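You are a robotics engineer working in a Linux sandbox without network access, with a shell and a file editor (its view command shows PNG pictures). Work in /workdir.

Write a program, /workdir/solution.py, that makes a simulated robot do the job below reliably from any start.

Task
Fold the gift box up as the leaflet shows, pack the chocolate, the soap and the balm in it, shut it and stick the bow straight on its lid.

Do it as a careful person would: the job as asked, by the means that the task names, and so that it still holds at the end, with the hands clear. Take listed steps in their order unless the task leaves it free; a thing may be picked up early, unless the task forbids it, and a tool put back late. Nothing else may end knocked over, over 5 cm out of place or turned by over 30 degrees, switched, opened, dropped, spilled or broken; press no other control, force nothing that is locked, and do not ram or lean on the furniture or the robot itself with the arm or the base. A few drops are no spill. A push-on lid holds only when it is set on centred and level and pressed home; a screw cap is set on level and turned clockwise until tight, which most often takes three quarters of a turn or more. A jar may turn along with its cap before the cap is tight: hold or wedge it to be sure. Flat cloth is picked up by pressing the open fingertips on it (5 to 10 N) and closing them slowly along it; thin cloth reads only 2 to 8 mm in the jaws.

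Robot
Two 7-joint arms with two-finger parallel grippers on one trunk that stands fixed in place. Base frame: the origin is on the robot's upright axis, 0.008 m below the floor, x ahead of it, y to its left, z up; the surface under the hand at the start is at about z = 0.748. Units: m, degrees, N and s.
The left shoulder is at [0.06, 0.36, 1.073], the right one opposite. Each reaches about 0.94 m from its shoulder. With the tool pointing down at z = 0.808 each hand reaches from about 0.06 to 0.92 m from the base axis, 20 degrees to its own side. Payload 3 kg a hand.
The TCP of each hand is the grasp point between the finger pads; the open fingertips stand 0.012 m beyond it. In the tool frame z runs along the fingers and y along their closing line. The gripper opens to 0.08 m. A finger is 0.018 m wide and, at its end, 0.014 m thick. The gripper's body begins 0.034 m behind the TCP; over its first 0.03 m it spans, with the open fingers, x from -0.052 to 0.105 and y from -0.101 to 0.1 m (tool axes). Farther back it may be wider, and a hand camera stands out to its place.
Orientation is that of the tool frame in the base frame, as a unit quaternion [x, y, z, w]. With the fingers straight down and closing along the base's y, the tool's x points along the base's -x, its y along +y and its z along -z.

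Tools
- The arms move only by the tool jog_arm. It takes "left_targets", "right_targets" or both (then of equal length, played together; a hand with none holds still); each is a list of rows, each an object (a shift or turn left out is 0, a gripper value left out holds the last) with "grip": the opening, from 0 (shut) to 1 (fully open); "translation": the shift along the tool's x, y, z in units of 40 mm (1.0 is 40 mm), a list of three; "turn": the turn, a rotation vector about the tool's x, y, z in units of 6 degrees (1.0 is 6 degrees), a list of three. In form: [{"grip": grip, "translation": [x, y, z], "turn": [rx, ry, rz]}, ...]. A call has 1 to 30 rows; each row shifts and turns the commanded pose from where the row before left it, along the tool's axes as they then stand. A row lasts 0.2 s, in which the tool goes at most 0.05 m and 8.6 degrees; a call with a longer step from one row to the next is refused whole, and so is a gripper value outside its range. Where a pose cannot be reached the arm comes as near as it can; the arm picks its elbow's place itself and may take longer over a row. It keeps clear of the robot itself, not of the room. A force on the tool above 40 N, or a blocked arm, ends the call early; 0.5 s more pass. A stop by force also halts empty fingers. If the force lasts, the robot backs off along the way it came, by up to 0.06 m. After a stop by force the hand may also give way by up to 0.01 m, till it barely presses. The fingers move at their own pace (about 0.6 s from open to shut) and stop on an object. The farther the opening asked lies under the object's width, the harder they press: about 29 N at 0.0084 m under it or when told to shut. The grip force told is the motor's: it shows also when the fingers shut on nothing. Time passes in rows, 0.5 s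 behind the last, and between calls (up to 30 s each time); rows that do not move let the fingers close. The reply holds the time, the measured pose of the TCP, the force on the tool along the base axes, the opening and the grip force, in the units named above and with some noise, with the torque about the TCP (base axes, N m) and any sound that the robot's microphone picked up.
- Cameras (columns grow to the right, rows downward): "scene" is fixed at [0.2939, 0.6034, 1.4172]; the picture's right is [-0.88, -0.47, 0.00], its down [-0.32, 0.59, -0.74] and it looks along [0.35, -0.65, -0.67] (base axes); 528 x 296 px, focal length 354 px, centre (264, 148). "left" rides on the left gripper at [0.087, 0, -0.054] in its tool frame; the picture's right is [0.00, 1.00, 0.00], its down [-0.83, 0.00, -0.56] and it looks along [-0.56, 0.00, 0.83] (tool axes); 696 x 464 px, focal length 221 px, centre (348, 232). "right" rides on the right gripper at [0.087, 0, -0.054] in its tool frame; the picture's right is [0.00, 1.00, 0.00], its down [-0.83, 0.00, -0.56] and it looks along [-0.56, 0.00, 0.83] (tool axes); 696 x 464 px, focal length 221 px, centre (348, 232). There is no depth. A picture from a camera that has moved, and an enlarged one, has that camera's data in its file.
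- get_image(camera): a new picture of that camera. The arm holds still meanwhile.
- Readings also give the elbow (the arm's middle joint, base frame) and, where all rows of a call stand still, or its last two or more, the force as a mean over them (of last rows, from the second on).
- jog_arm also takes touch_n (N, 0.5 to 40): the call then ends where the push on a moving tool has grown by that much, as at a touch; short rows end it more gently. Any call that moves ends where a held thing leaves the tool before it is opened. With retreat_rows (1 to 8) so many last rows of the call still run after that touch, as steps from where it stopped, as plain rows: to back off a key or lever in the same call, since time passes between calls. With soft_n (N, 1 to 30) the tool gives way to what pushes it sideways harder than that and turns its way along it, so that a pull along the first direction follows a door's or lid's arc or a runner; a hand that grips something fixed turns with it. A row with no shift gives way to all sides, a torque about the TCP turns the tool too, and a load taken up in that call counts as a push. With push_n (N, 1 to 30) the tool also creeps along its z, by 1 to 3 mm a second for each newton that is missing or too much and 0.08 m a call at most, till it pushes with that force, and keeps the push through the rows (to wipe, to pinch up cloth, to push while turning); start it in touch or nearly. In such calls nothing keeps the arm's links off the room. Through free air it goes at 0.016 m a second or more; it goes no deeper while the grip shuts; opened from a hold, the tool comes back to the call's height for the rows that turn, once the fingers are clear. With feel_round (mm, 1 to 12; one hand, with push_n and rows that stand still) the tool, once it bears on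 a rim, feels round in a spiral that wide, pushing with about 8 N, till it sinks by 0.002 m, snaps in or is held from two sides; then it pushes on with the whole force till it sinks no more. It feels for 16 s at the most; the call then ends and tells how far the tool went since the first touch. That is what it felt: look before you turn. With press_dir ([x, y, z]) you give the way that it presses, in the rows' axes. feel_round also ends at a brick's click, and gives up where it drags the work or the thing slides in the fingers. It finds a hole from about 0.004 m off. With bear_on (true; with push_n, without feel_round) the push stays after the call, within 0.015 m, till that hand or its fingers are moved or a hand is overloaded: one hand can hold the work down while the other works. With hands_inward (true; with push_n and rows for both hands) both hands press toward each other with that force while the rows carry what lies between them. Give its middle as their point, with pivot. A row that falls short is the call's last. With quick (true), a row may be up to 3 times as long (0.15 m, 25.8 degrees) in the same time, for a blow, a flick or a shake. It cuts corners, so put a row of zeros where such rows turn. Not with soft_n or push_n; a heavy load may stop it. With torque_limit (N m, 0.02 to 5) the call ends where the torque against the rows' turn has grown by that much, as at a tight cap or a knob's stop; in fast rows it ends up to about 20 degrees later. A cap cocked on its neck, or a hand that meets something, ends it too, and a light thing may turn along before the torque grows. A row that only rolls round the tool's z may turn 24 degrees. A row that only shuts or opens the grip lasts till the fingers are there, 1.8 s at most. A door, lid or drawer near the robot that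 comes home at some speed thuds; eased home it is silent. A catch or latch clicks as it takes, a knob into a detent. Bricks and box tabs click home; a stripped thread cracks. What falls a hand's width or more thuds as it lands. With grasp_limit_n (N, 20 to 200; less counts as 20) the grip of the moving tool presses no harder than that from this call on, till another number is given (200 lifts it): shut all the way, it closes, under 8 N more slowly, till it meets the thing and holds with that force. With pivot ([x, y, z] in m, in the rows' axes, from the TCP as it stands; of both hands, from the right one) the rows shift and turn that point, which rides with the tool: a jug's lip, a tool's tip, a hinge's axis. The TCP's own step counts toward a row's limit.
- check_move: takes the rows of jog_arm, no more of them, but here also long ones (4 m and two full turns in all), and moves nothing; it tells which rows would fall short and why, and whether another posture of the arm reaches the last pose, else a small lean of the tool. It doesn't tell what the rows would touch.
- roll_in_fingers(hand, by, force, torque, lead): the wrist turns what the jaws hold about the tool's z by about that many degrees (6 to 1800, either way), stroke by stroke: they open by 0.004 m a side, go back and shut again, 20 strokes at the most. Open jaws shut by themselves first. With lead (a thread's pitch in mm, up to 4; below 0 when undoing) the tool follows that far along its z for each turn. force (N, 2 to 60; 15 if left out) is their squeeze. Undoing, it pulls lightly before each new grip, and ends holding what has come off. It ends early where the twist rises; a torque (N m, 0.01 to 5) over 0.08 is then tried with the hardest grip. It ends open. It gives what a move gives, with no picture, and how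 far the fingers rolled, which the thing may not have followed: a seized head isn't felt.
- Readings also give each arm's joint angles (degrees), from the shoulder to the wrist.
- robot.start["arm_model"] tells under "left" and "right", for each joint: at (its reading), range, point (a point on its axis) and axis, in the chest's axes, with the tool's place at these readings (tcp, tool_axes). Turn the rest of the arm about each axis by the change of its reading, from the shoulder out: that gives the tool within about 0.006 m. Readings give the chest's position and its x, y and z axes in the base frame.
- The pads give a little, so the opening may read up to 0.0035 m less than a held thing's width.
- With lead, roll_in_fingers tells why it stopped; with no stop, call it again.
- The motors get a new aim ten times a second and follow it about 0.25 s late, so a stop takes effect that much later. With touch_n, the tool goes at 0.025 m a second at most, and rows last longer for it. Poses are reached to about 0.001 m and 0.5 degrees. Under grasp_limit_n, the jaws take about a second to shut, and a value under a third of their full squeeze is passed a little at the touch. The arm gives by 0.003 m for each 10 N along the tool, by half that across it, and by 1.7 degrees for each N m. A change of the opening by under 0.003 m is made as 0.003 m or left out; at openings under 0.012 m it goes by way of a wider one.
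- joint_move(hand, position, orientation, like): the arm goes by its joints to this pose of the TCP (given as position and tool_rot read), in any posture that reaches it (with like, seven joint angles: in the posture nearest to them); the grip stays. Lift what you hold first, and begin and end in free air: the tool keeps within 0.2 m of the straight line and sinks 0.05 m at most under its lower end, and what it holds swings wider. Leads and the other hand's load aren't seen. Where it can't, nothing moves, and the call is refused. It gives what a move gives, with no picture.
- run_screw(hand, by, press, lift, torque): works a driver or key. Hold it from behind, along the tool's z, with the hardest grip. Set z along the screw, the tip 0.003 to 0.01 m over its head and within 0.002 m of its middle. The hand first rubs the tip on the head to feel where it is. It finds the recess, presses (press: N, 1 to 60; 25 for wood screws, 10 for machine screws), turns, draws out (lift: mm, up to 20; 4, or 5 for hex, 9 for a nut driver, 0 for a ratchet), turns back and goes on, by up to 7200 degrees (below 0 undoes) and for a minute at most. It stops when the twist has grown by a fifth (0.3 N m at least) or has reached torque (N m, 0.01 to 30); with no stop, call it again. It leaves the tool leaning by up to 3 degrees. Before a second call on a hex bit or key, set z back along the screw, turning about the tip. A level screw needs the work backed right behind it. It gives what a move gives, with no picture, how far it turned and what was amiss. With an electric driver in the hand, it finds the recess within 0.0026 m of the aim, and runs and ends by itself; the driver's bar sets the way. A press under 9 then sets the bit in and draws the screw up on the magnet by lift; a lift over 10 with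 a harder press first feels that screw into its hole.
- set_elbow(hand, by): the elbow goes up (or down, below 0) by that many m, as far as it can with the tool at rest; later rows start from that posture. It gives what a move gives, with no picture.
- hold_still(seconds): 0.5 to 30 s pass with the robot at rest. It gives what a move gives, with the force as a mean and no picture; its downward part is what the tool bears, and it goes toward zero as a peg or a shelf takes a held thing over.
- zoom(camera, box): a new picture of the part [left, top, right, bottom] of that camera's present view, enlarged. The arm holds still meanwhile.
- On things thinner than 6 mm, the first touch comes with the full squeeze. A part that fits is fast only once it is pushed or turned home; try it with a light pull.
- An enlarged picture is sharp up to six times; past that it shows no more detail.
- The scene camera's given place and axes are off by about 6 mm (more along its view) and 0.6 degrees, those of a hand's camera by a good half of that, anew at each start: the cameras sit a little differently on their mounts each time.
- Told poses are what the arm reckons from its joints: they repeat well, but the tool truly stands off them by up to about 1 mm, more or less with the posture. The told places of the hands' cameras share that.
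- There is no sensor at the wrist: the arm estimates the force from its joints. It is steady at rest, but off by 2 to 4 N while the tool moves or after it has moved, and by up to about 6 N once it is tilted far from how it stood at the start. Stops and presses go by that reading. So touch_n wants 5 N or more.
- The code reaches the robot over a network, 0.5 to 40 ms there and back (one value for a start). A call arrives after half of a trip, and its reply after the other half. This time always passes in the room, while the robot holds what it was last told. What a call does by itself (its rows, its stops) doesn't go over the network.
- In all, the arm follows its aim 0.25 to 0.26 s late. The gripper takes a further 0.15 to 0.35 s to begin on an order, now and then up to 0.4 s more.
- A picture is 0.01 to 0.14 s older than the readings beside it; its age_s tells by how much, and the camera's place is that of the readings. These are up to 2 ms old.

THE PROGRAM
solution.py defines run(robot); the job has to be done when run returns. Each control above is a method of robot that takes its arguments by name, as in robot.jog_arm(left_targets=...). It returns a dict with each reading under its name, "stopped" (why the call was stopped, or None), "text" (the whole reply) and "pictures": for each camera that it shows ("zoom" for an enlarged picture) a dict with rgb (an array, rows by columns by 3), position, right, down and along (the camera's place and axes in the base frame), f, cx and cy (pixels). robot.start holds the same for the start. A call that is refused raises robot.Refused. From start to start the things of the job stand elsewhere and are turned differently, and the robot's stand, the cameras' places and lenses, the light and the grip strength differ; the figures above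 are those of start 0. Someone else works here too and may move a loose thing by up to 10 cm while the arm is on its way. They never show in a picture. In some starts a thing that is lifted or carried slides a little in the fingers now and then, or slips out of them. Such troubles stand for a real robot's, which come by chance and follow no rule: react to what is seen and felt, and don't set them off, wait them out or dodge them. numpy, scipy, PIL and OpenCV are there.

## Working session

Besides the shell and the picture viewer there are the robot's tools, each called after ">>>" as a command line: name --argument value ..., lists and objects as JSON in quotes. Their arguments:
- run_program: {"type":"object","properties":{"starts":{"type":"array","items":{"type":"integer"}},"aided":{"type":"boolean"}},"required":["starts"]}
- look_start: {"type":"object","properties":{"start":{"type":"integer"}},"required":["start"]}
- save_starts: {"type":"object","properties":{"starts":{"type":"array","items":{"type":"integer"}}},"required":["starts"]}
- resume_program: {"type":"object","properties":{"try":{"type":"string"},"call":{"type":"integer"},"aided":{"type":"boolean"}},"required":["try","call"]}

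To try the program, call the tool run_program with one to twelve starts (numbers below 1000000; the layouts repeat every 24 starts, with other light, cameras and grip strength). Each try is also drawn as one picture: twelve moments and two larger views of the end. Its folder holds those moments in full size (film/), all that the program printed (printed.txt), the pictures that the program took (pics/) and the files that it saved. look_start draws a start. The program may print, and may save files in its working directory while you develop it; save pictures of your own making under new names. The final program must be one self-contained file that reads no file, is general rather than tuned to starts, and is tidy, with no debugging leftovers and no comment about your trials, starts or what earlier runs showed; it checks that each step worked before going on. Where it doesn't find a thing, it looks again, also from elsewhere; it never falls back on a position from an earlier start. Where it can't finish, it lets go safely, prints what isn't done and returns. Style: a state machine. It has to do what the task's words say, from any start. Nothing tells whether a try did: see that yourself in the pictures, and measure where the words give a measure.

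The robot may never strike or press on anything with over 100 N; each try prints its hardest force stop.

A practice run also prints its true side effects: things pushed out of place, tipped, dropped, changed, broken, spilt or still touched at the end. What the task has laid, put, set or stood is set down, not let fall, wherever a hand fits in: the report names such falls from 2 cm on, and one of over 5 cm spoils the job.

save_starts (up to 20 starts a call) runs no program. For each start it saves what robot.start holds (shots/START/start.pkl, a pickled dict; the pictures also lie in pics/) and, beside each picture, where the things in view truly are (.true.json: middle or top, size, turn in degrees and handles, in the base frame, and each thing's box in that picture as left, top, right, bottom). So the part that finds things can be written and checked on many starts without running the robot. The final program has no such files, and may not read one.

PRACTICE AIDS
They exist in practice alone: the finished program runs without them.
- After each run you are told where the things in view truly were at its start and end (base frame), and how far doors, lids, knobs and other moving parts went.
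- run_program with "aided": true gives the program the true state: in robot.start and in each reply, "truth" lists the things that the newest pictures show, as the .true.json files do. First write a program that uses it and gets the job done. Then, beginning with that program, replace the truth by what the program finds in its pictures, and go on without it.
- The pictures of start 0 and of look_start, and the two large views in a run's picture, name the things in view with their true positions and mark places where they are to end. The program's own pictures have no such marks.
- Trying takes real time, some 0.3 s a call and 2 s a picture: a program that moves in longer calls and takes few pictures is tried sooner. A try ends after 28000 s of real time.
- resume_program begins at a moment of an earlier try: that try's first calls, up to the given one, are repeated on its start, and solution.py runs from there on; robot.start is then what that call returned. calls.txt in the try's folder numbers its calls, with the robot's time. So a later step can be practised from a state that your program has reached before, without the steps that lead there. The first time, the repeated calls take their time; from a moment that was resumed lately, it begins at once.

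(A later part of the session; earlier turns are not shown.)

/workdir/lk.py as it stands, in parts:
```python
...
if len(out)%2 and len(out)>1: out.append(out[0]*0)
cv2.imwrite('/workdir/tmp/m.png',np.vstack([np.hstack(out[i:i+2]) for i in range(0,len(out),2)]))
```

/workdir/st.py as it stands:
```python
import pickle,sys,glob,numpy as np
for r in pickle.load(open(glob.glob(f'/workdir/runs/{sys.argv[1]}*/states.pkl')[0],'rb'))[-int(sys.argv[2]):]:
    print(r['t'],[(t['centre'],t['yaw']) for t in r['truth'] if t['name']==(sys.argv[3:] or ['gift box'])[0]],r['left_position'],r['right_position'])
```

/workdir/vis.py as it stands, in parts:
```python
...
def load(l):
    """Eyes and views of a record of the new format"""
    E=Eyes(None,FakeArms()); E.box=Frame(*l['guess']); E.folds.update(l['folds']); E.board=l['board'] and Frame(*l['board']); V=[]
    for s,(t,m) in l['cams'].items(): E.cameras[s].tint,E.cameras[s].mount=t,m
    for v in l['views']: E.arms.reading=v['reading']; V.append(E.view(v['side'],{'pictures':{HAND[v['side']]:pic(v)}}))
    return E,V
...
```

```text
truly, at the start (base frame, m): gift box middle [0.629, 0.231, 0.738], turned -62.0 degrees; chocolate middle [0.596, -0.168, 0.753], turned -96.0 degrees; gift box inside top [0.633, 0.232, 0.739], turned -62.0 degrees; soap middle [0.591, -0.081, 0.754], turned -96.0 degrees; balm middle [0.685, -0.091, 0.754], turned -96.0 degrees; bow middle [0.752, -0.172, 0.756], turned -96.0 degrees; gift box left outer wall middle [0.575, 0.333, 0.738], turned to 0.0 degrees (shut 90.0, open 0.0); gift box left front ear middle [0.504, 0.286, 0.738], turned to 0.0 degrees (shut 90.0, open 0.0); gift box left wall top middle [0.559, 0.361, 0.738], turned to -0.0 degrees (shut 90.0, open 0.0); gift box left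 inner wall middle [0.544, 0.389, 0.738], turned to 0.0 degrees (shut 90.0, open 0.0); gift box front wall middle [0.554, 0.19, 0.738], turned to 0.0 degrees (shut 90.0, open 0.0); gift box left back ear middle [0.653, 0.366, 0.738], turned to 0.0 degrees (shut 90.0, open 0.0); gift box back wall middle [0.705, 0.271, 0.738], turned to -0.0 degrees (shut 90.0, open 0.0); gift box right front ear middle [0.606, 0.095, 0.738], turned to -0.0 degrees (shut 90.0, open 0.0); gift box right outer wall middle [0.684, 0.128, 0.738], turned to 0.0 degrees (shut 90.0, open 0.0); gift box left lid wing middle [0.734, 0.4, 0.738], turned to 0.0 degrees (shut 90.0, open 0.0)
truly, at the end (base frame, m): bow middle [0.567, 0.146, 0.808], turned -87.0 degrees; gift board middle [0.67, -0.133, 0.741], turned -96.0 degrees; gift box left wall top middle [0.565, 0.25, 0.798], turned to 91.0 degrees (shut 90.0, open 0.0); gift box right wall top middle [0.571, 0.083, 0.798], turned to 90.2 degrees (shut 90.0, open 0.0); gift box left outer wall middle [0.564, 0.253, 0.768], turned to 89.6 degrees (shut 90.0, open 0.0); gift box right outer wall middle [0.572, 0.081, 0.768], turned to 89.6 degrees (shut 90.0, open 0.0); gift box left lid wing middle [0.565, 0.245, 0.773], turned to 88.1 degrees (shut 90.0, open 0.0); gift box left inner wall middle [0.565, 0.248, 0.769], turned to 89.2 degrees (shut 90.0, open 0.0); gift box right lid wing middle [0.571, 0.089, 0.773], turned to 88.4 degrees (shut 90.0, open 0.0); gift box right inner wall middle [0.571, 0.086, 0.769], turned to 89.6 degrees (shut 90.0, open 0.0); gift box lid middle [0.568, 0.167, 0.796], turned to 91.5 degrees (shut 90.0, open 0.0); gift box front wall middle [0.512, 0.164, 0.768], turned to 89.4 degrees (shut 90.0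, open 0.0); gift box tuck flap middle [0.514, 0.164, 0.767], turned to 88.0 degrees (shut 90.0, open 0.0); gift box back wall middle [0.624, 0.169, 0.768], turned to 90.7 degrees (shut 90.0, open 0.0)
truly, parts that move: gift box left outer wall turns from 90 (shut) to 0 (open) degrees: 0 at the start, -1.1 to 90.4 on the way, 89.6 at the end; gift box left front ear turns from 90 (shut) to 0 (open) degrees: 0 at the start, 0 to 137.8 on the way, 89.5 at the end; gift box left wall top turns from 90 (shut) to 0 (open) degrees: -0 at the start, -0 to 103.3 on the way, 91 at the end; gift box left inner wall turns from 90 (shut) to 0 (open) degrees: 0 at the start, 0 to 103.1 on the way, 89.2 at the end; gift box front wall turns from 90 (shut) to 0 (open) degrees: 0 at the start, -4 to 90.2 on the way, 89.4 at the end; gift box left back ear turns from 90 (shut) to 0 (open) degrees: 0 at the start, -1.2 to 149.1 on the way, 89.5 at the end; gift box back wall turns from 90 (shut) to 0 (open) degrees: -0 at the start, -0.6 to 141 on the way, 90.7 at the end; gift box right front ear turns from 90 (shut) to 0 (open) degrees: -0 at the start, -0 to 136.7 on the way, 89.5 at the end
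pick_gift: the fingers met something beside the soap

start 110: the program ran to its end; ended at 523 s after 301 calls; force stops 1, the hardest at 40 N; side effects: none; picture: runs/071_start110/film.png
truly, at the start (base frame, m): gift box middle [0.592, 0.167, 0.733], turned -103.0 degrees; chocolate middle [0.569, -0.262, 0.748], turned -88.0 degrees; gift box inside top [0.596, 0.166, 0.734], turned -103.0 degrees; soap middle [0.551, -0.177, 0.749], turned -88.0 degrees; balm middle [0.646, -0.174, 0.748], turned -88.0 degrees; bow middle [0.723, -0.245, 0.751], turned -88.0 degrees; gift box back wall middle [0.677, 0.148, 0.733], turned to -0.0 degrees (shut 90.0, open 0.0); gift box left outer wall middle [0.618, 0.28, 0.733], turned to -0.0 degrees (shut 90.0, open 0.0); gift box left back ear middle [0.698, 0.254, 0.733], turned to 0.0 degrees (shut 90.0, open 0.0); gift box front wall middle [0.509, 0.186, 0.733], turned to 0.0 degrees (shut 90.0, open 0.0); gift box right back ear middle [0.651, 0.043, 0.733], turned to 0.0 degrees (shut 90.0, open 0.0); gift box right outer wall middle [0.567, 0.054, 0.733], turned to -0.0 degrees (shut 90.0, open 0.0); gift board middle [0.637, -0.217, 0.736], turned -88.0 degrees; gift box lid middle [0.759, 0.13, 0.733], turned to -0.0 degrees (shut 90.0, open 0.0); gift box left wall top middle [0.625, 0.312, 0.733], turned to 0.0 degrees (shut 90.0, open 0.0); gift box left front ear middle [0.534, 0.291, 0.733], turned to -0.0 degrees (shut 90.0, open 0.0)
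truly, at the end (base frame, m): bow middle [0.557, 0.03, 0.803], turned -90.0 degrees; gift board middle [0.637, -0.217, 0.736], turned -88.0 degrees; gift box left wall top middle [0.558, 0.134, 0.793], turned to 89.9 degrees (shut 90.0, open 0.0); gift box right wall top middle [0.558, -0.034, 0.793], turned to 90.2 degrees (shut 90.0, open 0.0); gift box left outer wall middle [0.558, 0.136, 0.763], turned to 89.6 degrees (shut 90.0, open 0.0); gift box right outer wall middle [0.558, -0.036, 0.763], turned to 89.6 degrees (shut 90.0, open 0.0); gift box left lid wing middle [0.558, 0.128, 0.768], turned to 88.2 degrees (shut 90.0, open 0.0); gift box left inner wall middle [0.558, 0.132, 0.763], turned to 90.2 degrees (shut 90.0, open 0.0); gift box right lid wing middle [0.558, -0.028, 0.768], turned to 88.4 degrees (shut 90.0, open 0.0); gift box right inner wall middle [0.558, -0.031, 0.763], turned to 89.7 degrees (shut 90.0, open 0.0); gift box lid middle [0.558, 0.05, 0.791], turned to 91.5 degrees (shut 90.0, open 0.0); gift box front wall middle [0.502, 0.05, 0.763], turned to 89.4 degrees (shut 90.0, open 0.0); gift box tuck flap middle [0.504, 0.05, 0.762], turned to 88.0 degrees (shut 90.0, open 0.0); gift box back wall middle [0.614, 0.05, 0.763], turned to 90.7 degrees (shut 90.0, open 0.0)
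truly, parts that move: gift box back wall turns from 90 (shut) to 0 (open) degrees: -0 at the start, -0.8 to 141 on the way, 90.7 at the end; gift box left outer wall turns from 90 (shut) to 0 (open) degrees: -0 at the start, -1.4 to 90.4 on the way, 89.6 at the end; gift box left back ear turns from 90 (shut) to 0 (open) degrees: 0 at the start, -1.1 to 149.1 on the way, 89.5 at the end; gift box front wall turns from 90 (shut) to 0 (open) degrees: 0 at the start, -4.5 to 90.1 on the way, 89.4 at the end; gift box right back ear turns from 90 (shut) to 0 (open) degrees: 0 at the start, -4 to 146.7 on the way, 89.5 at the end; gift box right outer wall turns from 90 (shut) to 0 (open) degrees: -0 at the start, -1.6 to 90.4 on the way, 89.6 at the end; gift box lid turns from 90 (shut) to 0 (open) degrees: -0 at the start, -52.6 to 91.5 on the way, 91.5 at the end; gift box left wall top turns from 90 (shut) to 0 (open) degrees: 0 at the start, 0 to 103.4 on the way, 89.9 at the end

start 111: the program ran to its end; ended at 539 s after 310 calls; force stops 0; side effects: none; picture: runs/071_start111/film.png
truly, at the start (base frame, m): gift box middle [0.627, 0.254, 0.748], turned -68.0 degrees; chocolate middle [0.611, -0.157, 0.763], turned -93.0 degrees; gift box inside top [0.631, 0.256, 0.749], turned -68.0 degrees; soap middle [0.601, -0.071, 0.764], turned -93.0 degrees; balm middle [0.696, -0.076, 0.764], turned -93.0 degrees; bow middle [0.767, -0.153, 0.767], turned -93.0 degrees; gift box left outer wall middle [0.583, 0.362, 0.748], turned to -0.0 degrees (shut 90.0, open 0.0); gift box left wall top middle [0.571, 0.391, 0.748], turned to 0.0 degrees (shut 90.0, open 0.0); gift box left back ear middle [0.664, 0.386, 0.748], turned to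 0.0 degrees (shut 90.0, open 0.0); gift box left front ear middle [0.508, 0.322, 0.748], turned to -0.0 degrees (shut 90.0, open 0.0); gift box left inner wall middle [0.559, 0.421, 0.748], turned to 0.0 degrees (shut 90.0, open 0.0); gift box back wall middle [0.707, 0.287, 0.748], turned to -0.0 degrees (shut 90.0, open 0.0); gift box front wall middle [0.548, 0.222, 0.748], turned to 0.0 degrees (shut 90.0, open 0.0); gift box left lid wing middle [0.749, 0.412, 0.748], turned to 0.0 degrees (shut 90.0, open 0.0); gift board middle [0.683, -0.118, 0.751], turned -93.0 degrees; gift box lid middle [0.785, 0.319, 0.748], turned to -0.0 degrees (shut 90.0, open 0.0)
truly, at the end (base frame, m): bow middle [0.555, 0.153, 0.819], turned -80.0 degrees; gift board middle [0.683, -0.118, 0.751], turned -93.0 degrees; gift box right wall top middle [0.568, 0.09, 0.809], turned to 90.0 degrees (shut 90.0, open 0.0); gift box left wall top middle [0.536, 0.254, 0.809], turned to 89.6 degrees (shut 90.0, open 0.0); gift box right outer wall middle [0.568, 0.088, 0.779], turned to 89.6 degrees (shut 90.0, open 0.0); gift box left outer wall middle [0.536, 0.257, 0.779], turned to 89.6 degrees (shut 90.0, open 0.0); gift box right lid wing middle [0.566, 0.095, 0.784], turned to 88.4 degrees (shut 90.0, open 0.0); gift box left lid wing middle [0.537, 0.249, 0.784], turned to 88.1 degrees (shut 90.0, open 0.0); gift box left inner wall middle [0.536, 0.252, 0.779], turned to 90.6 degrees (shut 90.0, open 0.0); gift box right inner wall middle [0.567, 0.092, 0.779], turned to 89.9 degrees (shut 90.0, open 0.0); gift box lid middle [0.552, 0.172, 0.806], turned to 91.4 degrees (shut 90.0, open 0.0); gift box front wall middle [0.496, 0.162, 0.778], turned to 89.3 degrees (shut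 90.0, open 0.0); gift box back wall middle [0.606, 0.183, 0.779], turned to 90.7 degrees (shut 90.0, open 0.0)
truly, parts that move: gift box left outer wall turns from 90 (shut) to 0 (open) degrees: -0 at the start, -1.3 to 90.4 on the way, 89.6 at the end; gift box left wall top turns from 90 (shut) to 0 (open) degrees: 0 at the start, -0.1 to 103.2 on the way, 89.6 at the end; gift box left back ear turns from 90 (shut) to 0 (open) degrees: 0 at the start, -1.2 to 148.1 on the way, 89.5 at the end; gift box left front ear turns from 90 (shut) to 0 (open) degrees: -0 at the start, -0 to 137.6 on the way, 89.5 at the end; gift box left inner wall turns from 90 (shut) to 0 (open) degrees: 0 at the start, -0.1 to 106.3 on the way, 90.6 at the end; gift box back wall turns from 90 (shut) to 0 (open) degrees: -0 at the start, -0.7 to 141.6 on the way, 90.7 at the end; gift box front wall turns from 90 (shut) to 0 (open) degrees: 0 at the start, -4.1 to 90.2 on the way, 89.3 at the end; gift box left lid wing turns from 90 (shut) to 0 (open) degrees: 0 at the start, -0.5 to 115.2 on the way, 88.1 at the end
```

```bash
cd /workdir && cp solution.py tmp/solution_final_071.py; ls runs/071_start100 runs/071_start100/pics runs/071_start100/film | head -120; grep -n -E "get_image|joint_move" runs/071_start100/calls.txt | cut -c1-110 | tail -60
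```

```text
runs/071_start100:
calls.txt
film
film.png
pics
printed.txt
solution.py

runs/071_start100/film:
00_0s.png
01_26s.png
02_51s.png
03_81s.png
04_112s.png
05_149s.png
06_189s.png
07_240s.png
08_301s.png
09_377s.png
10_466s.png
11_550s.png

runs/071_start100/pics:
000_left.json
000_left.png
000_right.json
000_right.png
000_scene.json
000_scene.png
001_right.json
001_right.png
002_left.json
002_left.png
004_right.json
004_right.png
005_left.json
005_left.png
008_right.json
008_right.png
009_left.json
009_left.png
017_left.json
017_left.png
018_right.json
018_right.png
060_left.json
060_left.png
061_right.json
061_right.png
089_right.json
089_right.png
132_left.json
132_left.png
133_right.json
133_right.png
160_left.json
160_left.png
178_left.json
178_left.png
199_left.json
199_left.png
200_right.json
200_right.png
202_right.json
202_right.png
205_right.json
205_right.png
217_left.json
217_left.png
218_right.json
218_right.png
220_right.json
220_right.png
223_right.json
223_right.png
233_left.json
233_left.png
234_right.json
234_right.png
237_right.json
237_right.png
239_right.json
239_right.png
249_left.json
249_left.png
250_right.json
250_right.png
253_right.json
253_right.png
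255_right.json
255_right.png
265_left.json
265_left.png
266_right.json
266_right.png
272_left.json
272_left.png
273_right.json
273_right.png
293_left.json
293_left.png
294_right.json
294_right.png
311_left.json
311_left.png
312_right.json
312_right.png
334_left.json
334_left.png
335_right.json
335_right.png
341_left.json
341_left.png
342_right.json
342_right.png
344_right.json
344_right.png
346_right.json
346_right.png
356_left.json
8:8 6.2 s get_image
14:14 22.9 s get_image
15:15 22.9 s get_image
17:17 29.6 s joint_move
19:19 34.6 s joint_move
43:43 91.0 s joint_move
45:45 96.5 s joint_move
46:46 96.5 s get_image
47:47 96.5 s get_image
70:70 146.1 s get_image
104:104 200.5 s joint_move
106:106 205.7 s joint_move
107:107 205.7 s get_image
108:108 205.7 s get_image
131:131 253.0 s get_image
148:148 278.3 s get_image
150:150 284.2 s joint_move
165:165 310.8 s joint_move
167:167 312.8 s get_image
168:168 312.8 s get_image
170:170 315.4 s get_image
172:172 318.4 s get_image
182:182 329.9 s joint_move
184:184 331.9 s get_image
185:185 331.9 s get_image
187:187 334.5 s get_image
189:189 337.6 s get_image
199:199 354.2 s get_image
200:200 354.2 s get_image
202:202 356.7 s get_image
204:204 358.9 s get_image
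214:214 374.8 s get_image
215:215 374.8 s get_image
217:217 377.2 s get_image
219:219 378.7 s get_image
229:229 394.9 s get_image
230:230 394.9 s get_image
232:232 400.4 s joint_move
234:234 406.1 s joint_move
235:235 406.1 s get_image
236:236 406.2 s get_image
251:251 439.4 s joint_move
253:253 442.4 s joint_move
254:254 442.4 s get_image
255:255 442.4 s get_image
268:268 470.8 s joint_move
270:270 475.5 s joint_move
271:271 475.5 s get_image
272:272 475.5 s get_image
293:293 510.7 s get_image
294:294 510.7 s get_image
297:297 515.5 s joint_move
299:299 517.5 s get_image
300:300 517.5 s get_image
302:302 519.8 s get_image
304:304 521.5 s get_image
314:314 536.6 s get_image
315:315 536.6 s get_image
321:321 548.0 s get_image
322:322 548.0 s get_image
```

View /workdir/runs/071_start106/film.png

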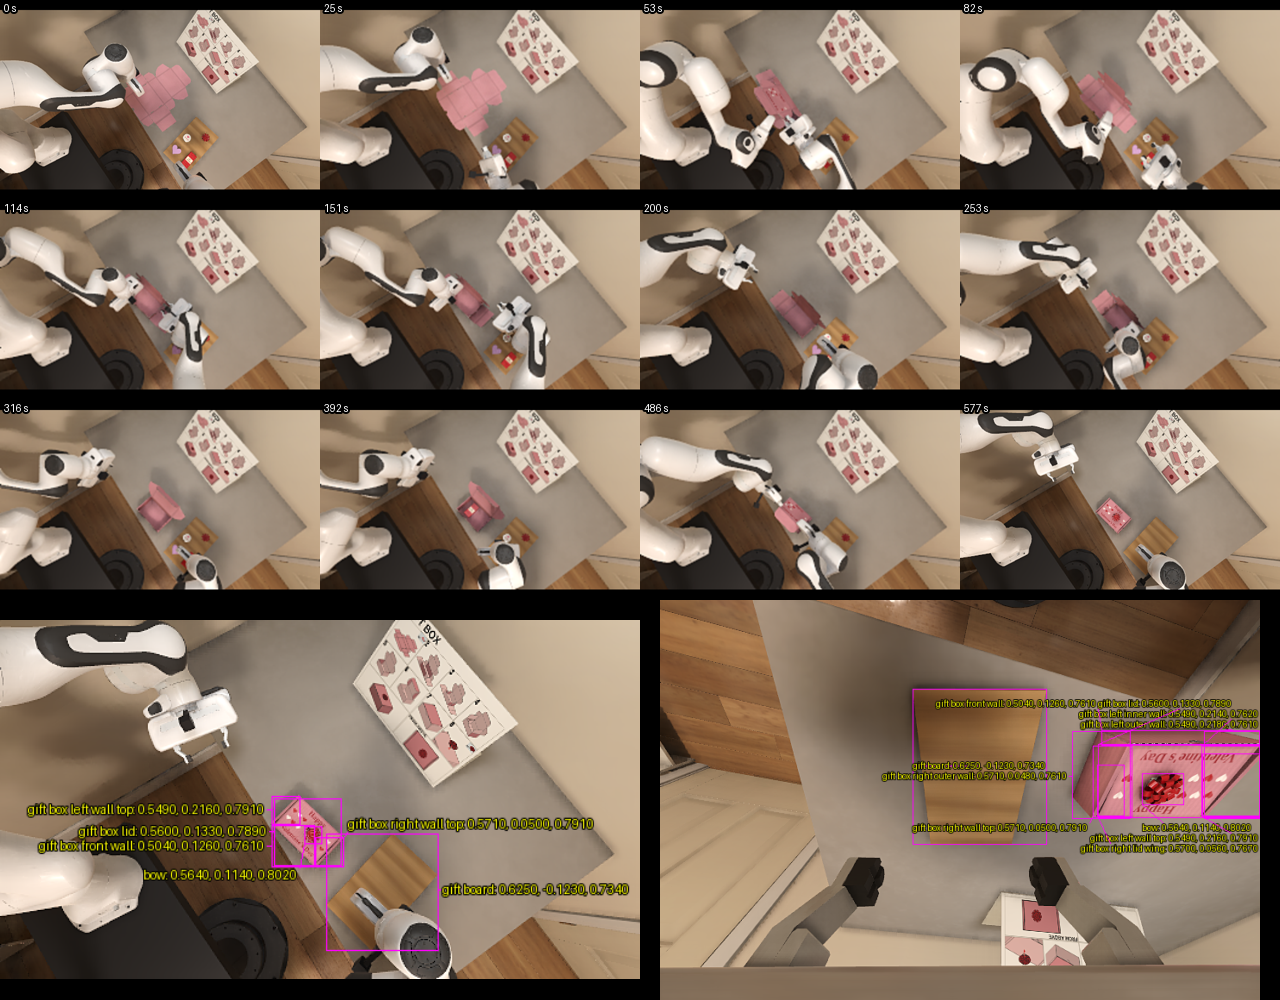

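```bash
cd /workdir && cat > ver.py <<'E'
"""ver.py RUN: last look into the open box and last look at the lid, for each start -> tmp/m.png"""
import sys,glob,json,numpy as np,cv2
tiles=[]
for d in sorted(glob.glob(f'runs/{sys.argv[1]}*')):
    fs=sorted(glob.glob(d+'/pics/*_right.json'))
    up=[]
    for f in fs:
        j=json.load(open(f)); a=np.array(j['along']); r=np.array(j['right'])
        up.append(abs(r[2])<0.05 and a[2]<-0.7)
    # last non-upright block = lid work
    i=len(up)-1
    while up[i]: i-=1
    while not (up[i] and up[i-1] and up[i-2]): i-=1
    pair=[]
    for f in (fs[i],fs[-1]):
        im=cv2.imread(f[:-4]+'png')[60:250,238:458]
        pair.append(cv2.resize(im,None,fx=1.1,fy=1.1,interpolation=cv2.INTER_CUBIC))
    t=np.hstack(pair); cv2.putText(t,d.split('start')[1],(3,16),0,0.6,(0,255,255),2); tiles.append(t)
while len(tiles)%3: tiles.append(tiles[0]*0)
cv2.imwrite('tmp/m.png',np.vstack([np.hstack(tiles[k:k+3]) for k in range(0,len(tiles),3)]))
E
python3 ver.py 071
```

```text
(no output)
```

View /workdir/tmp/m.png

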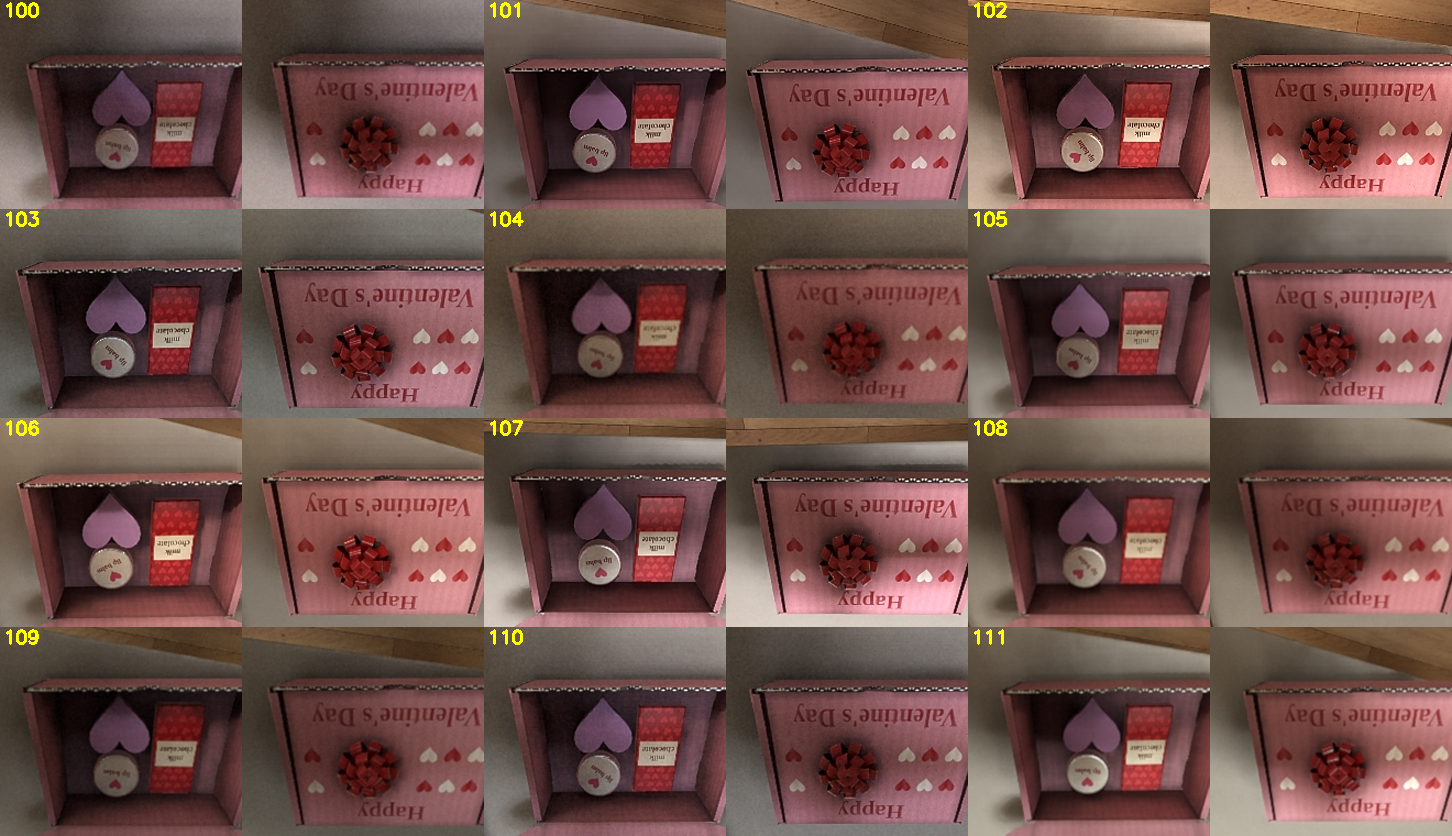

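>>> run_program --starts '[112,113,114,115,116,117,118,119,120,121,122,123]'

```text
start 112: the program ran to its end; ended at 553 s after 326 calls; force stops 1, the hardest at 40 N; side effects: none; picture: runs/072_start112/film.png
truly, at the start (base frame, m): gift box middle [0.619, 0.119, 0.74], turned -118.0 degrees; chocolate middle [0.594, -0.252, 0.755], turned -94.0 degrees; gift box inside top [0.622, 0.118, 0.741], turned -118.0 degrees; soap middle [0.584, -0.165, 0.756], turned -94.0 degrees; balm middle [0.679, -0.172, 0.756], turned -94.0 degrees; bow middle [0.749, -0.25, 0.758], turned -94.0 degrees; gift box front wall middle [0.543, 0.159, 0.74], turned to 0.0 degrees (shut 90.0, open 0.0); gift box left front ear middle [0.595, 0.254, 0.74], turned to -0.0 degrees (shut 90.0, open 0.0); gift box right front ear middle [0.494, 0.063, 0.74], turned to -0.0 degrees (shut 90.0, open 0.0); gift box left outer wall middle [0.673, 0.222, 0.74], turned to -0.0 degrees (shut 90.0, open 0.0); gift box right outer wall middle [0.565, 0.017, 0.74], turned to -0.0 degrees (shut 90.0, open 0.0); gift box back wall middle [0.695, 0.079, 0.74], turned to -0.0 degrees (shut 90.0, open 0.0); gift box left wall top middle [0.688, 0.251, 0.74], turned to 0.0 degrees (shut 90.0, open 0.0); gift board middle [0.666, -0.214, 0.743], turned -94.0 degrees; gift box right wall top middle [0.55, -0.012, 0.74], turned to 0.0 degrees (shut 90.0, open 0.0); gift box left back ear middle [0.744, 0.176, 0.74], turned to 0.0 degrees (shut 90.0, open 0.0)
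truly, at the end (base frame, m): bow middle [0.563, 0.066, 0.81], turned -87.0 degrees; gift board middle [0.666, -0.213, 0.743], turned -94.0 degrees; gift box left wall top middle [0.555, 0.169, 0.8], turned to 90.7 degrees (shut 90.0, open 0.0); gift box right wall top middle [0.565, 0.002, 0.8], turned to 89.3 degrees (shut 90.0, open 0.0); gift box left outer wall middle [0.555, 0.172, 0.77], turned to 89.6 degrees (shut 90.0, open 0.0); gift box right outer wall middle [0.565, 0.0, 0.77], turned to 89.6 degrees (shut 90.0, open 0.0); gift box left lid wing middle [0.555, 0.164, 0.775], turned to 88.1 degrees (shut 90.0, open 0.0); gift box right lid wing middle [0.564, 0.008, 0.775], turned to 88.0 degrees (shut 90.0, open 0.0); gift box left inner wall middle [0.555, 0.167, 0.771], turned to 89.4 degrees (shut 90.0, open 0.0); gift box right inner wall middle [0.565, 0.005, 0.771], turned to 90.9 degrees (shut 90.0, open 0.0); gift box lid middle [0.56, 0.086, 0.798], turned to 91.5 degrees (shut 90.0, open 0.0); gift box front wall middle [0.504, 0.082, 0.77], turned to 89.4 degrees (shut 90.0, open 0.0); gift box tuck flap middle [0.506, 0.083, 0.769], turned to 88.0 degrees (shut 90.0, open 0.0)
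truly, parts that move: gift box front wall turns from 90 (shut) to 0 (open) degrees: 0 at the start, -4.1 to 90.2 on the way, 89.4 at the end; gift box left front ear turns from 90 (shut) to 0 (open) degrees: -0 at the start, -0.1 to 137.3 on the way, 89.5 at the end; gift box right front ear turns from 90 (shut) to 0 (open) degrees: -0 at the start, -0 to 137.6 on the way, 89.5 at the end; gift box left outer wall turns from 90 (shut) to 0 (open) degrees: -0 at the start, -1.7 to 90.4 on the way, 89.6 at the end; gift box right outer wall turns from 90 (shut) to 0 (open) degrees: -0 at the start, -2.5 to 90.4 on the way, 89.6 at the end; gift box back wall turns from 90 (shut) to 0 (open) degrees: -0 at the start, -0.8 to 142.3 on the way, 90.7 at the end; gift box left wall top turns from 90 (shut) to 0 (open) degrees: 0 at the start, 0 to 103.3 on the way, 90.7 at the end; gift box right wall top turns from 90 (shut) to 0 (open) degrees: 0 at the start, -0.1 to 102.4 on the way, 89.3 at the end

start 113: the program ran to its end; ended at 521 s after 300 calls; force stops 0; side effects: none; picture: runs/072_start113/film.png
truly, at the start (base frame, m): gift box middle [0.584, 0.095, 0.736], turned -75.0 degrees; chocolate middle [0.595, -0.252, 0.751], turned -85.0 degrees; gift box inside top [0.588, 0.096, 0.737], turned -75.0 degrees; soap middle [0.573, -0.167, 0.752], turned -85.0 degrees; balm middle [0.668, -0.159, 0.751], turned -85.0 degrees; bow middle [0.749, -0.226, 0.754], turned -85.0 degrees; gift box left outer wall middle [0.554, 0.207, 0.736], turned to -0.0 degrees (shut 90.0, open 0.0); gift box left back ear middle [0.637, 0.221, 0.736], turned to 0.0 degrees (shut 90.0, open 0.0); gift box back wall middle [0.667, 0.117, 0.736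], turned to -0.0 degrees (shut 90.0, open 0.0); gift box left wall top middle [0.546, 0.238, 0.736], turned to 0.0 degrees (shut 90.0, open 0.0); gift box left front ear middle [0.474, 0.178, 0.736], turned to -0.0 degrees (shut 90.0, open 0.0); gift box left inner wall middle [0.537, 0.269, 0.736], turned to 0.0 degrees (shut 90.0, open 0.0); gift box front wall middle [0.501, 0.073, 0.736], turned to 0.0 degrees (shut 90.0, open 0.0); gift box left lid wing middle [0.725, 0.236, 0.736], turned to 0.0 degrees (shut 90.0, open 0.0); gift box lid middle [0.749, 0.139, 0.736], turned to -0.0 degrees (shut 90.0, open 0.0); gift box right outer wall middle [0.614, -0.017, 0.736], turned to -0.0 degrees (shut 90.0, open 0.0)
truly, at the end (base frame, m): bow middle [0.557, 0.04, 0.806], turned -91.0 degrees; gift box left wall top middle [0.557, 0.144, 0.796], turned to 90.5 degrees (shut 90.0, open 0.0); gift board middle [0.662, -0.203, 0.739], turned -85.0 degrees; gift box right wall top middle [0.557, -0.023, 0.796], turned to 89.6 degrees (shut 90.0, open 0.0); gift box left outer wall middle [0.557, 0.146, 0.766], turned to 89.6 degrees (shut 90.0, open 0.0); gift box right outer wall middle [0.557, -0.026, 0.766], turned to 89.6 degrees (shut 90.0, open 0.0); gift box left lid wing middle [0.556, 0.139, 0.771], turned to 88.2 degrees (shut 90.0, open 0.0); gift box left inner wall middle [0.557, 0.142, 0.766], turned to 89.6 degrees (shut 90.0, open 0.0); gift box right lid wing middle [0.557, -0.018, 0.771], turned to 88.4 degrees (shut 90.0, open 0.0); gift box right inner wall middle [0.557, -0.021, 0.766], turned to 90.3 degrees (shut 90.0, open 0.0); gift box lid middle [0.557, 0.06, 0.794], turned to 91.5 degrees (shut 90.0, open 0.0); gift box front wall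 middle [0.501, 0.06, 0.765], turned to 89.3 degrees (shut 90.0, open 0.0); gift box tuck flap middle [0.503, 0.06, 0.765], turned to 88.1 degrees (shut 90.0, open 0.0); gift box back wall middle [0.613, 0.061, 0.766], turned to 90.7 degrees (shut 90.0, open 0.0)
truly, parts that move: gift box left outer wall turns from 90 (shut) to 0 (open) degrees: -0 at the start, -1.9 to 90.4 on the way, 89.6 at the end; gift box left back ear turns from 90 (shut) to 0 (open) degrees: 0 at the start, -1.1 to 149.8 on the way, 89.5 at the end; gift box back wall turns from 90 (shut) to 0 (open) degrees: -0 at the start, -0.7 to 144 on the way, 90.7 at the end; gift box left wall top turns from 90 (shut) to 0 (open) degrees: 0 at the start, 0 to 103.5 on the way, 90.5 at the end; gift box left front ear turns from 90 (shut) to 0 (open) degrees: -0 at the start, -0 to 136.8 on the way, 89.5 at the end; gift box left inner wall turns from 90 (shut) to 0 (open) degrees: 0 at the start, 0 to 101.9 on the way, 89.6 at the end; gift box front wall turns from 90 (shut) to 0 (open) degrees: 0 at the start, -4.3 to 90.2 on the way, 89.3 at the end; gift box left lid wing turns from 90 (shut) to 0 (open) degrees: 0 at the start, 0 to 125.4 on the way, 88.2 at the end

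start 114: the program ran to its end; ended at 572 s after 333 calls; force stops 0; side effects: none; picture: runs/072_start114/film.png
truly, at the start (base frame, m): gift box middle [0.65, 0.252, 0.733], turned -67.0 degrees; chocolate middle [0.776, -0.073, 0.748], turned 77.0 degrees; gift box inside top [0.653, 0.254, 0.734], turned -67.0 degrees; soap middle [0.771, -0.16, 0.749], turned 77.0 degrees; balm middle [0.679, -0.139, 0.749], turned 77.0 degrees; bow middle [0.622, -0.051, 0.751], turned 77.0 degrees; gift box front wall middle [0.571, 0.218, 0.733], turned to 0.0 degrees (shut 90.0, open 0.0); gift box left front ear middle [0.529, 0.318, 0.733], turned to -0.0 degrees (shut 90.0, open 0.0); gift box right front ear middle [0.615, 0.119, 0.733], turned to -0.0 degrees (shut 90.0, open 0.0); gift board middle [0.698, -0.1, 0.736], turned 77.0 degrees; gift box left outer wall middle [0.604, 0.358, 0.733], turned to -0.0 degrees (shut 90.0, open 0.0); gift box left wall top middle [0.591, 0.388, 0.733], turned to 0.0 degrees (shut 90.0, open 0.0); gift box right outer wall middle [0.695, 0.145, 0.733], turned to -0.0 degrees (shut 90.0, open 0.0); gift box left inner wall middle [0.578, 0.417, 0.733], turned to 0.0 degrees (shut 90.0, open 0.0); gift box right wall top middle [0.708, 0.116, 0.733], turned to 0.0 degrees (shut 90.0, open 0.0); gift box back wall middle [0.729, 0.286, 0.733], turned to -0.0 degrees (shut 90.0, open 0.0)
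truly, at the end (base frame, m): bow middle [0.559, 0.166, 0.803], turned -84.0 degrees; gift box left wall top middle [0.548, 0.269, 0.793], turned to 90.8 degrees (shut 90.0, open 0.0); gift box right wall top middle [0.567, 0.103, 0.793], turned to 90.3 degrees (shut 90.0, open 0.0); gift board middle [0.698, -0.1, 0.736], turned 77.0 degrees; gift box left outer wall middle [0.548, 0.272, 0.763], turned to 89.6 degrees (shut 90.0, open 0.0); gift box left lid wing middle [0.548, 0.264, 0.769], turned to 88.1 degrees (shut 90.0, open 0.0); gift box left inner wall middle [0.548, 0.267, 0.764], turned to 89.4 degrees (shut 90.0, open 0.0); gift box right outer wall middle [0.568, 0.101, 0.763], turned to 89.6 degrees (shut 90.0, open 0.0); gift box right lid wing middle [0.566, 0.109, 0.769], turned to 88.4 degrees (shut 90.0, open 0.0); gift box right inner wall middle [0.567, 0.106, 0.764], turned to 89.6 degrees (shut 90.0, open 0.0); gift box lid middle [0.558, 0.186, 0.791], turned to 91.3 degrees (shut 90.0, open 0.0); gift box front wall middle [0.502, 0.18, 0.763], turned to 89.4 degrees (shut 90.0, open 0.0); gift box tuck flap middle [0.504, 0.18, 0.762], turned to 88.2 degrees (shut 90.0, open 0.0); gift box back wall middle [0.613, 0.193, 0.763], turned to 90.8 degrees (shut 90.0, open 0.0)
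truly, parts that move: gift box front wall turns from 90 (shut) to 0 (open) degrees: 0 at the start, -4.2 to 90.4 on the way, 89.4 at the end; gift box left front ear turns from 90 (shut) to 0 (open) degrees: -0 at the start, -0 to 138.1 on the way, 89.5 at the end; gift box right front ear turns from 90 (shut) to 0 (open) degrees: -0 at the start, -0 to 137.7 on the way, 89.5 at the end; gift box left outer wall turns from 90 (shut) to 0 (open) degrees: -0 at the start, -1.3 to 90.4 on the way, 89.6 at the end; gift box left wall top turns from 90 (shut) to 0 (open) degrees: 0 at the start, 0 to 103.3 on the way, 90.8 at the end; gift box right outer wall turns from 90 (shut) to 0 (open) degrees: -0 at the start, -1.6 to 90.4 on the way, 89.6 at the end; gift box left inner wall turns from 90 (shut) to 0 (open) degrees: 0 at the start, 0 to 103.9 on the way, 89.4 at the end; gift box right wall top turns from 90 (shut) to 0 (open) degrees: 0 at the start, 0 to 101.5 on the way, 90.3 at the end

start 115: the program ran to its end; ended at 531 s after 300 calls; force stops 0; side effects: none; picture: runs/072_start115/film.png
truly, at the start (base frame, m): gift box middle [0.6, 0.074, 0.736], turned -84.0 degrees; chocolate middle [0.636, -0.328, 0.751], turned -71.0 degrees; gift box inside top [0.604, 0.075, 0.737], turned -84.0 degrees; soap middle [0.594, -0.251, 0.752], turned -71.0 degrees; balm middle [0.684, -0.221, 0.752], turned -71.0 degrees; bow middle [0.779, -0.266, 0.755], turned -71.0 degrees; gift box left outer wall middle [0.588, 0.19, 0.736], turned to -0.0 degrees (shut 90.0, open 0.0); gift box left wall top middle [0.584, 0.222, 0.736], turned to 0.0 degrees (shut 90.0, open 0.0); gift box left back ear middle [0.673, 0.191, 0.736],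 turned to 0.0 degrees (shut 90.0, open 0.0); gift box left front ear middle [0.505, 0.173, 0.736], turned to -0.0 degrees (shut 90.0, open 0.0); gift box back wall middle [0.686, 0.083, 0.736], turned to -0.0 degrees (shut 90.0, open 0.0); gift box left inner wall middle [0.581, 0.254, 0.736], turned to 0.0 degrees (shut 90.0, open 0.0); gift box front wall middle [0.515, 0.065, 0.736], turned to 0.0 degrees (shut 90.0, open 0.0); gift box left lid wing middle [0.761, 0.192, 0.736], turned to 0.0 degrees (shut 90.0, open 0.0); gift box lid middle [0.77, 0.092, 0.736], turned to -0.0 degrees (shut 90.0, open 0.0); gift box right outer wall middle [0.612, -0.041, 0.736], turned to -0.0 degrees (shut 90.0, open 0.0)
truly, at the end (base frame, m): bow middle [0.559, 0.027, 0.807], turned -88.0 degrees; gift box left wall top middle [0.559, 0.131, 0.796], turned to 90.6 degrees (shut 90.0, open 0.0); gift box right wall top middle [0.561, -0.036, 0.796], turned to 91.1 degrees (shut 90.0, open 0.0); gift board middle [0.688, -0.264, 0.739], turned -71.0 degrees; gift box left outer wall middle [0.559, 0.134, 0.767], turned to 89.6 degrees (shut 90.0, open 0.0); gift box left lid wing middle [0.559, 0.126, 0.772], turned to 88.1 degrees (shut 90.0, open 0.0); gift box right outer wall middle [0.561, -0.038, 0.767], turned to 89.6 degrees (shut 90.0, open 0.0); gift box left inner wall middle [0.559, 0.129, 0.767], turned to 89.6 degrees (shut 90.0, open 0.0); gift box right lid wing middle [0.56, -0.03, 0.772], turned to 88.4 degrees (shut 90.0, open 0.0); gift box right inner wall middle [0.561, -0.034, 0.767], turned to 88.8 degrees (shut 90.0, open 0.0); gift box lid middle [0.56, 0.048, 0.794], turned to 91.5 degrees (shut 90.0, open 0.0); gift box front wall middle [0.503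, 0.047, 0.766], turned to 89.4 degrees (shut 90.0, open 0.0); gift box back wall middle [0.615, 0.048, 0.766], turned to 90.7 degrees (shut 90.0, open 0.0)
truly, parts that move: gift box left outer wall turns from 90 (shut) to 0 (open) degrees: -0 at the start, -1.5 to 90.4 on the way, 89.6 at the end; gift box left wall top turns from 90 (shut) to 0 (open) degrees: 0 at the start, 0 to 103.4 on the way, 90.6 at the end; gift box left back ear turns from 90 (shut) to 0 (open) degrees: 0 at the start, -1.1 to 150.7 on the way, 89.5 at the end; gift box left front ear turns from 90 (shut) to 0 (open) degrees: -0 at the start, -0 to 137.6 on the way, 89.5 at the end; gift box back wall turns from 90 (shut) to 0 (open) degrees: -0 at the start, -0.7 to 141.9 on the way, 90.7 at the end; gift box left inner wall turns from 90 (shut) to 0 (open) degrees: 0 at the start, 0 to 102 on the way, 89.6 at the end; gift box front wall turns from 90 (shut) to 0 (open) degrees: 0 at the start, -4.2 to 90.2 on the way, 89.4 at the end; gift box left lid wing turns from 90 (shut) to 0 (open) degrees: 0 at the start, -0.7 to 118.5 on the way, 88.1 at the end

start 116: the program ran to its end; ended at 543 s after 307 calls; force stops 1, the hardest at 40 N; side effects: none; picture: runs/072_start116/film.png
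truly, at the start (base frame, m): gift box middle [0.624, 0.213, 0.742], turned -89.0 degrees; chocolate middle [0.641, -0.172, 0.757], turned -83.0 degrees; gift box inside top [0.628, 0.213, 0.743], turned -89.0 degrees; soap middle [0.615, -0.088, 0.758], turned -83.0 degrees; balm middle [0.71, -0.076, 0.758], turned -83.0 degrees; bow middle [0.793, -0.14, 0.76], turned -83.0 degrees; gift board middle [0.705, -0.12, 0.745], turned -83.0 degrees; gift box left outer wall middle [0.621, 0.329, 0.742], turned to -0.0 degrees (shut 90.0, open 0.0); gift box front wall middle [0.538, 0.211, 0.742], turned to 0.0 degrees (shut 90.0, open 0.0); gift box left front ear middle [0.537, 0.319, 0.742], turned to -0.0 degrees (shut 90.0, open 0.0); gift box left wall top middle [0.62, 0.361, 0.742], turned to 0.0 degrees (shut 90.0, open 0.0); gift box back wall middle [0.71, 0.215, 0.742], turned to -0.0 degrees (shut 90.0, open 0.0); gift box left back ear middle [0.706, 0.323, 0.742], turned to 0.0 degrees (shut 90.0, open 0.0); gift box left inner wall middle [0.619, 0.393, 0.742], turned to 0.0 degrees (shut 90.0, open 0.0); gift box right outer wall middle [0.627, 0.097, 0.742], turned to -0.0 degrees (shut 90.0, open 0.0); gift box right front ear middle [0.542, 0.103, 0.742], turned to -0.0 degrees (shut 90.0, open 0.0)
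truly, at the end (base frame, m): bow middle [0.56, 0.127, 0.812], turned -78.0 degrees; gift board middle [0.705, -0.12, 0.745], turned -83.0 degrees; gift box left wall top middle [0.541, 0.23, 0.802], turned to 91.7 degrees (shut 90.0, open 0.0); gift box right wall top middle [0.572, 0.065, 0.802], turned to 91.4 degrees (shut 90.0, open 0.0); gift box left outer wall middle [0.541, 0.232, 0.772], turned to 89.6 degrees (shut 90.0, open 0.0); gift box left lid wing middle [0.542, 0.224, 0.778], turned to 88.2 degrees (shut 90.0, open 0.0); gift box right outer wall middle [0.572, 0.063, 0.772], turned to 89.6 degrees (shut 90.0, open 0.0); gift box left inner wall middle [0.542, 0.228, 0.773], turned to 88.4 degrees (shut 90.0, open 0.0); gift box right lid wing middle [0.571, 0.071, 0.778], turned to 88.4 degrees (shut 90.0, open 0.0); gift box right inner wall middle [0.572, 0.068, 0.773], turned to 88.6 degrees (shut 90.0, open 0.0); gift box lid middle [0.557, 0.148, 0.8], turned to 91.5 degrees (shut 90.0, open 0.0); gift box front wall middle [0.501, 0.137, 0.772], turned to 89.4 degrees (shut 90.0, open 0.0); gift box tuck flap middle [0.504, 0.138, 0.771], turned to 88.0 degrees (shut 90.0, open 0.0); gift box back wall middle [0.611, 0.158, 0.772], turned to 90.7 degrees (shut 90.0, open 0.0)
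truly, parts that move: gift box left outer wall turns from 90 (shut) to 0 (open) degrees: -0 at the start, -1.4 to 90.4 on the way, 89.6 at the end; gift box front wall turns from 90 (shut) to 0 (open) degrees: 0 at the start, -4.2 to 90.3 on the way, 89.4 at the end; gift box left front ear turns from 90 (shut) to 0 (open) degrees: -0 at the start, -0 to 137.2 on the way, 89.5 at the end; gift box left wall top turns from 90 (shut) to 0 (open) degrees: 0 at the start, 0 to 103.8 on the way, 91.7 at the end; gift box back wall turns from 90 (shut) to 0 (open) degrees: -0 at the start, -0.7 to 141.7 on the way, 90.7 at the end; gift box left back ear turns from 90 (shut) to 0 (open) degrees: 0 at the start, -1.1 to 149.2 on the way, 89.5 at the end; gift box left inner wall turns from 90 (shut) to 0 (open) degrees: 0 at the start, 0 to 102.3 on the way, 88.4 at the end; gift box right outer wall turns from 90 (shut) to 0 (open) degrees: -0 at the start, -1.5 to 90.4 on the way, 89.6 at the end

start 117: the program ran to its end; ended at 537 s after 307 calls; force stops 1, the hardest at 40 N; side effects: none; picture: runs/072_start117/film.png
truly, at the start (base frame, m): gift box middle [0.58, 0.16, 0.738], turned -86.0 degrees; chocolate middle [0.63, -0.194, 0.753], turned -82.0 degrees; gift box inside top [0.584, 0.16, 0.739], turned -86.0 degrees; soap middle [0.603, -0.111, 0.754], turned -82.0 degrees; balm middle [0.697, -0.097, 0.753], turned -82.0 degrees; bow middle [0.781, -0.159, 0.756], turned -82.0 degrees; gift box left front ear middle [0.489, 0.262, 0.738], turned to -0.0 degrees (shut 90.0, open 0.0); gift box front wall middle [0.495, 0.154, 0.738], turned to 0.0 degrees (shut 90.0, open 0.0); gift box left outer wall middle [0.573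, 0.275, 0.738], turned to -0.0 degrees (shut 90.0, open 0.0); gift box left wall top middle [0.571, 0.308, 0.738], turned to 0.0 degrees (shut 90.0, open 0.0); gift box left inner wall middle [0.569, 0.339, 0.738], turned to 0.0 degrees (shut 90.0, open 0.0); gift box left back ear middle [0.658, 0.273, 0.738], turned to 0.0 degrees (shut 90.0, open 0.0); gift box back wall middle [0.666, 0.165, 0.738], turned to -0.0 degrees (shut 90.0, open 0.0); gift box right front ear middle [0.503, 0.046, 0.738], turned to -0.0 degrees (shut 90.0, open 0.0); gift box right outer wall middle [0.587, 0.044, 0.738], turned to -0.0 degrees (shut 90.0, open 0.0); gift box right wall top middle [0.589, 0.012, 0.738], turned to 0.0 degrees (shut 90.0, open 0.0)
truly, at the end (base frame, m): bow middle [0.564, 0.101, 0.808], turned -84.0 degrees; gift box right wall top middle [0.569, 0.037, 0.798], turned to 89.9 degrees (shut 90.0, open 0.0); gift box left wall top middle [0.55, 0.203, 0.798], turned to 89.5 degrees (shut 90.0, open 0.0); gift board middle [0.693, -0.141, 0.741], turned -82.0 degrees; gift box right outer wall middle [0.569, 0.035, 0.768], turned to 89.6 degrees (shut 90.0, open 0.0); gift box left outer wall middle [0.55, 0.206, 0.768], turned to 89.6 degrees (shut 90.0, open 0.0); gift box right lid wing middle [0.568, 0.043, 0.773], turned to 88.5 degrees (shut 90.0, open 0.0); gift box left lid wing middle [0.55, 0.198, 0.773], turned to 88.1 degrees (shut 90.0, open 0.0); gift box right inner wall middle [0.568, 0.04, 0.768], turned to 89.9 degrees (shut 90.0, open 0.0); gift box left inner wall middle [0.55, 0.201, 0.768], turned to 90.6 degrees (shut 90.0, open 0.0); gift box lid middle [0.56, 0.12, 0.796], turned to 91.5 degrees (shut 90.0, open 0.0); gift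 box front wall middle [0.503, 0.114, 0.767], turned to 89.4 degrees (shut 90.0, open 0.0); gift box tuck flap middle [0.505, 0.114, 0.767], turned to 88.0 degrees (shut 90.0, open 0.0); gift box back wall middle [0.615, 0.126, 0.768], turned to 90.7 degrees (shut 90.0, open 0.0)
truly, parts that move: gift box left front ear turns from 90 (shut) to 0 (open) degrees: -0 at the start, -0 to 137.3 on the way, 89.5 at the end; gift box front wall turns from 90 (shut) to 0 (open) degrees: 0 at the start, -4.2 to 90.4 on the way, 89.4 at the end; gift box left outer wall turns from 90 (shut) to 0 (open) degrees: -0 at the start, -1.7 to 90.4 on the way, 89.6 at the end; gift box left wall top turns from 90 (shut) to 0 (open) degrees: 0 at the start, 0 to 103.7 on the way, 89.5 at the end; gift box left inner wall turns from 90 (shut) to 0 (open) degrees: 0 at the start, 0 to 107.7 on the way, 90.6 at the end; gift box left back ear turns from 90 (shut) to 0 (open) degrees: 0 at the start, -1.2 to 148.4 on the way, 89.5 at the end; gift box back wall turns from 90 (shut) to 0 (open) degrees: -0 at the start, -0.7 to 141.7 on the way, 90.7 at the end; gift box right front ear turns from 90 (shut) to 0 (open) degrees: -0 at the start, -0 to 136.7 on the way, 89.5 at the end

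start 118: the program ran to its end; ended at 529 s after 300 calls; force stops 0; side effects: none; picture: runs/072_start118/film.png
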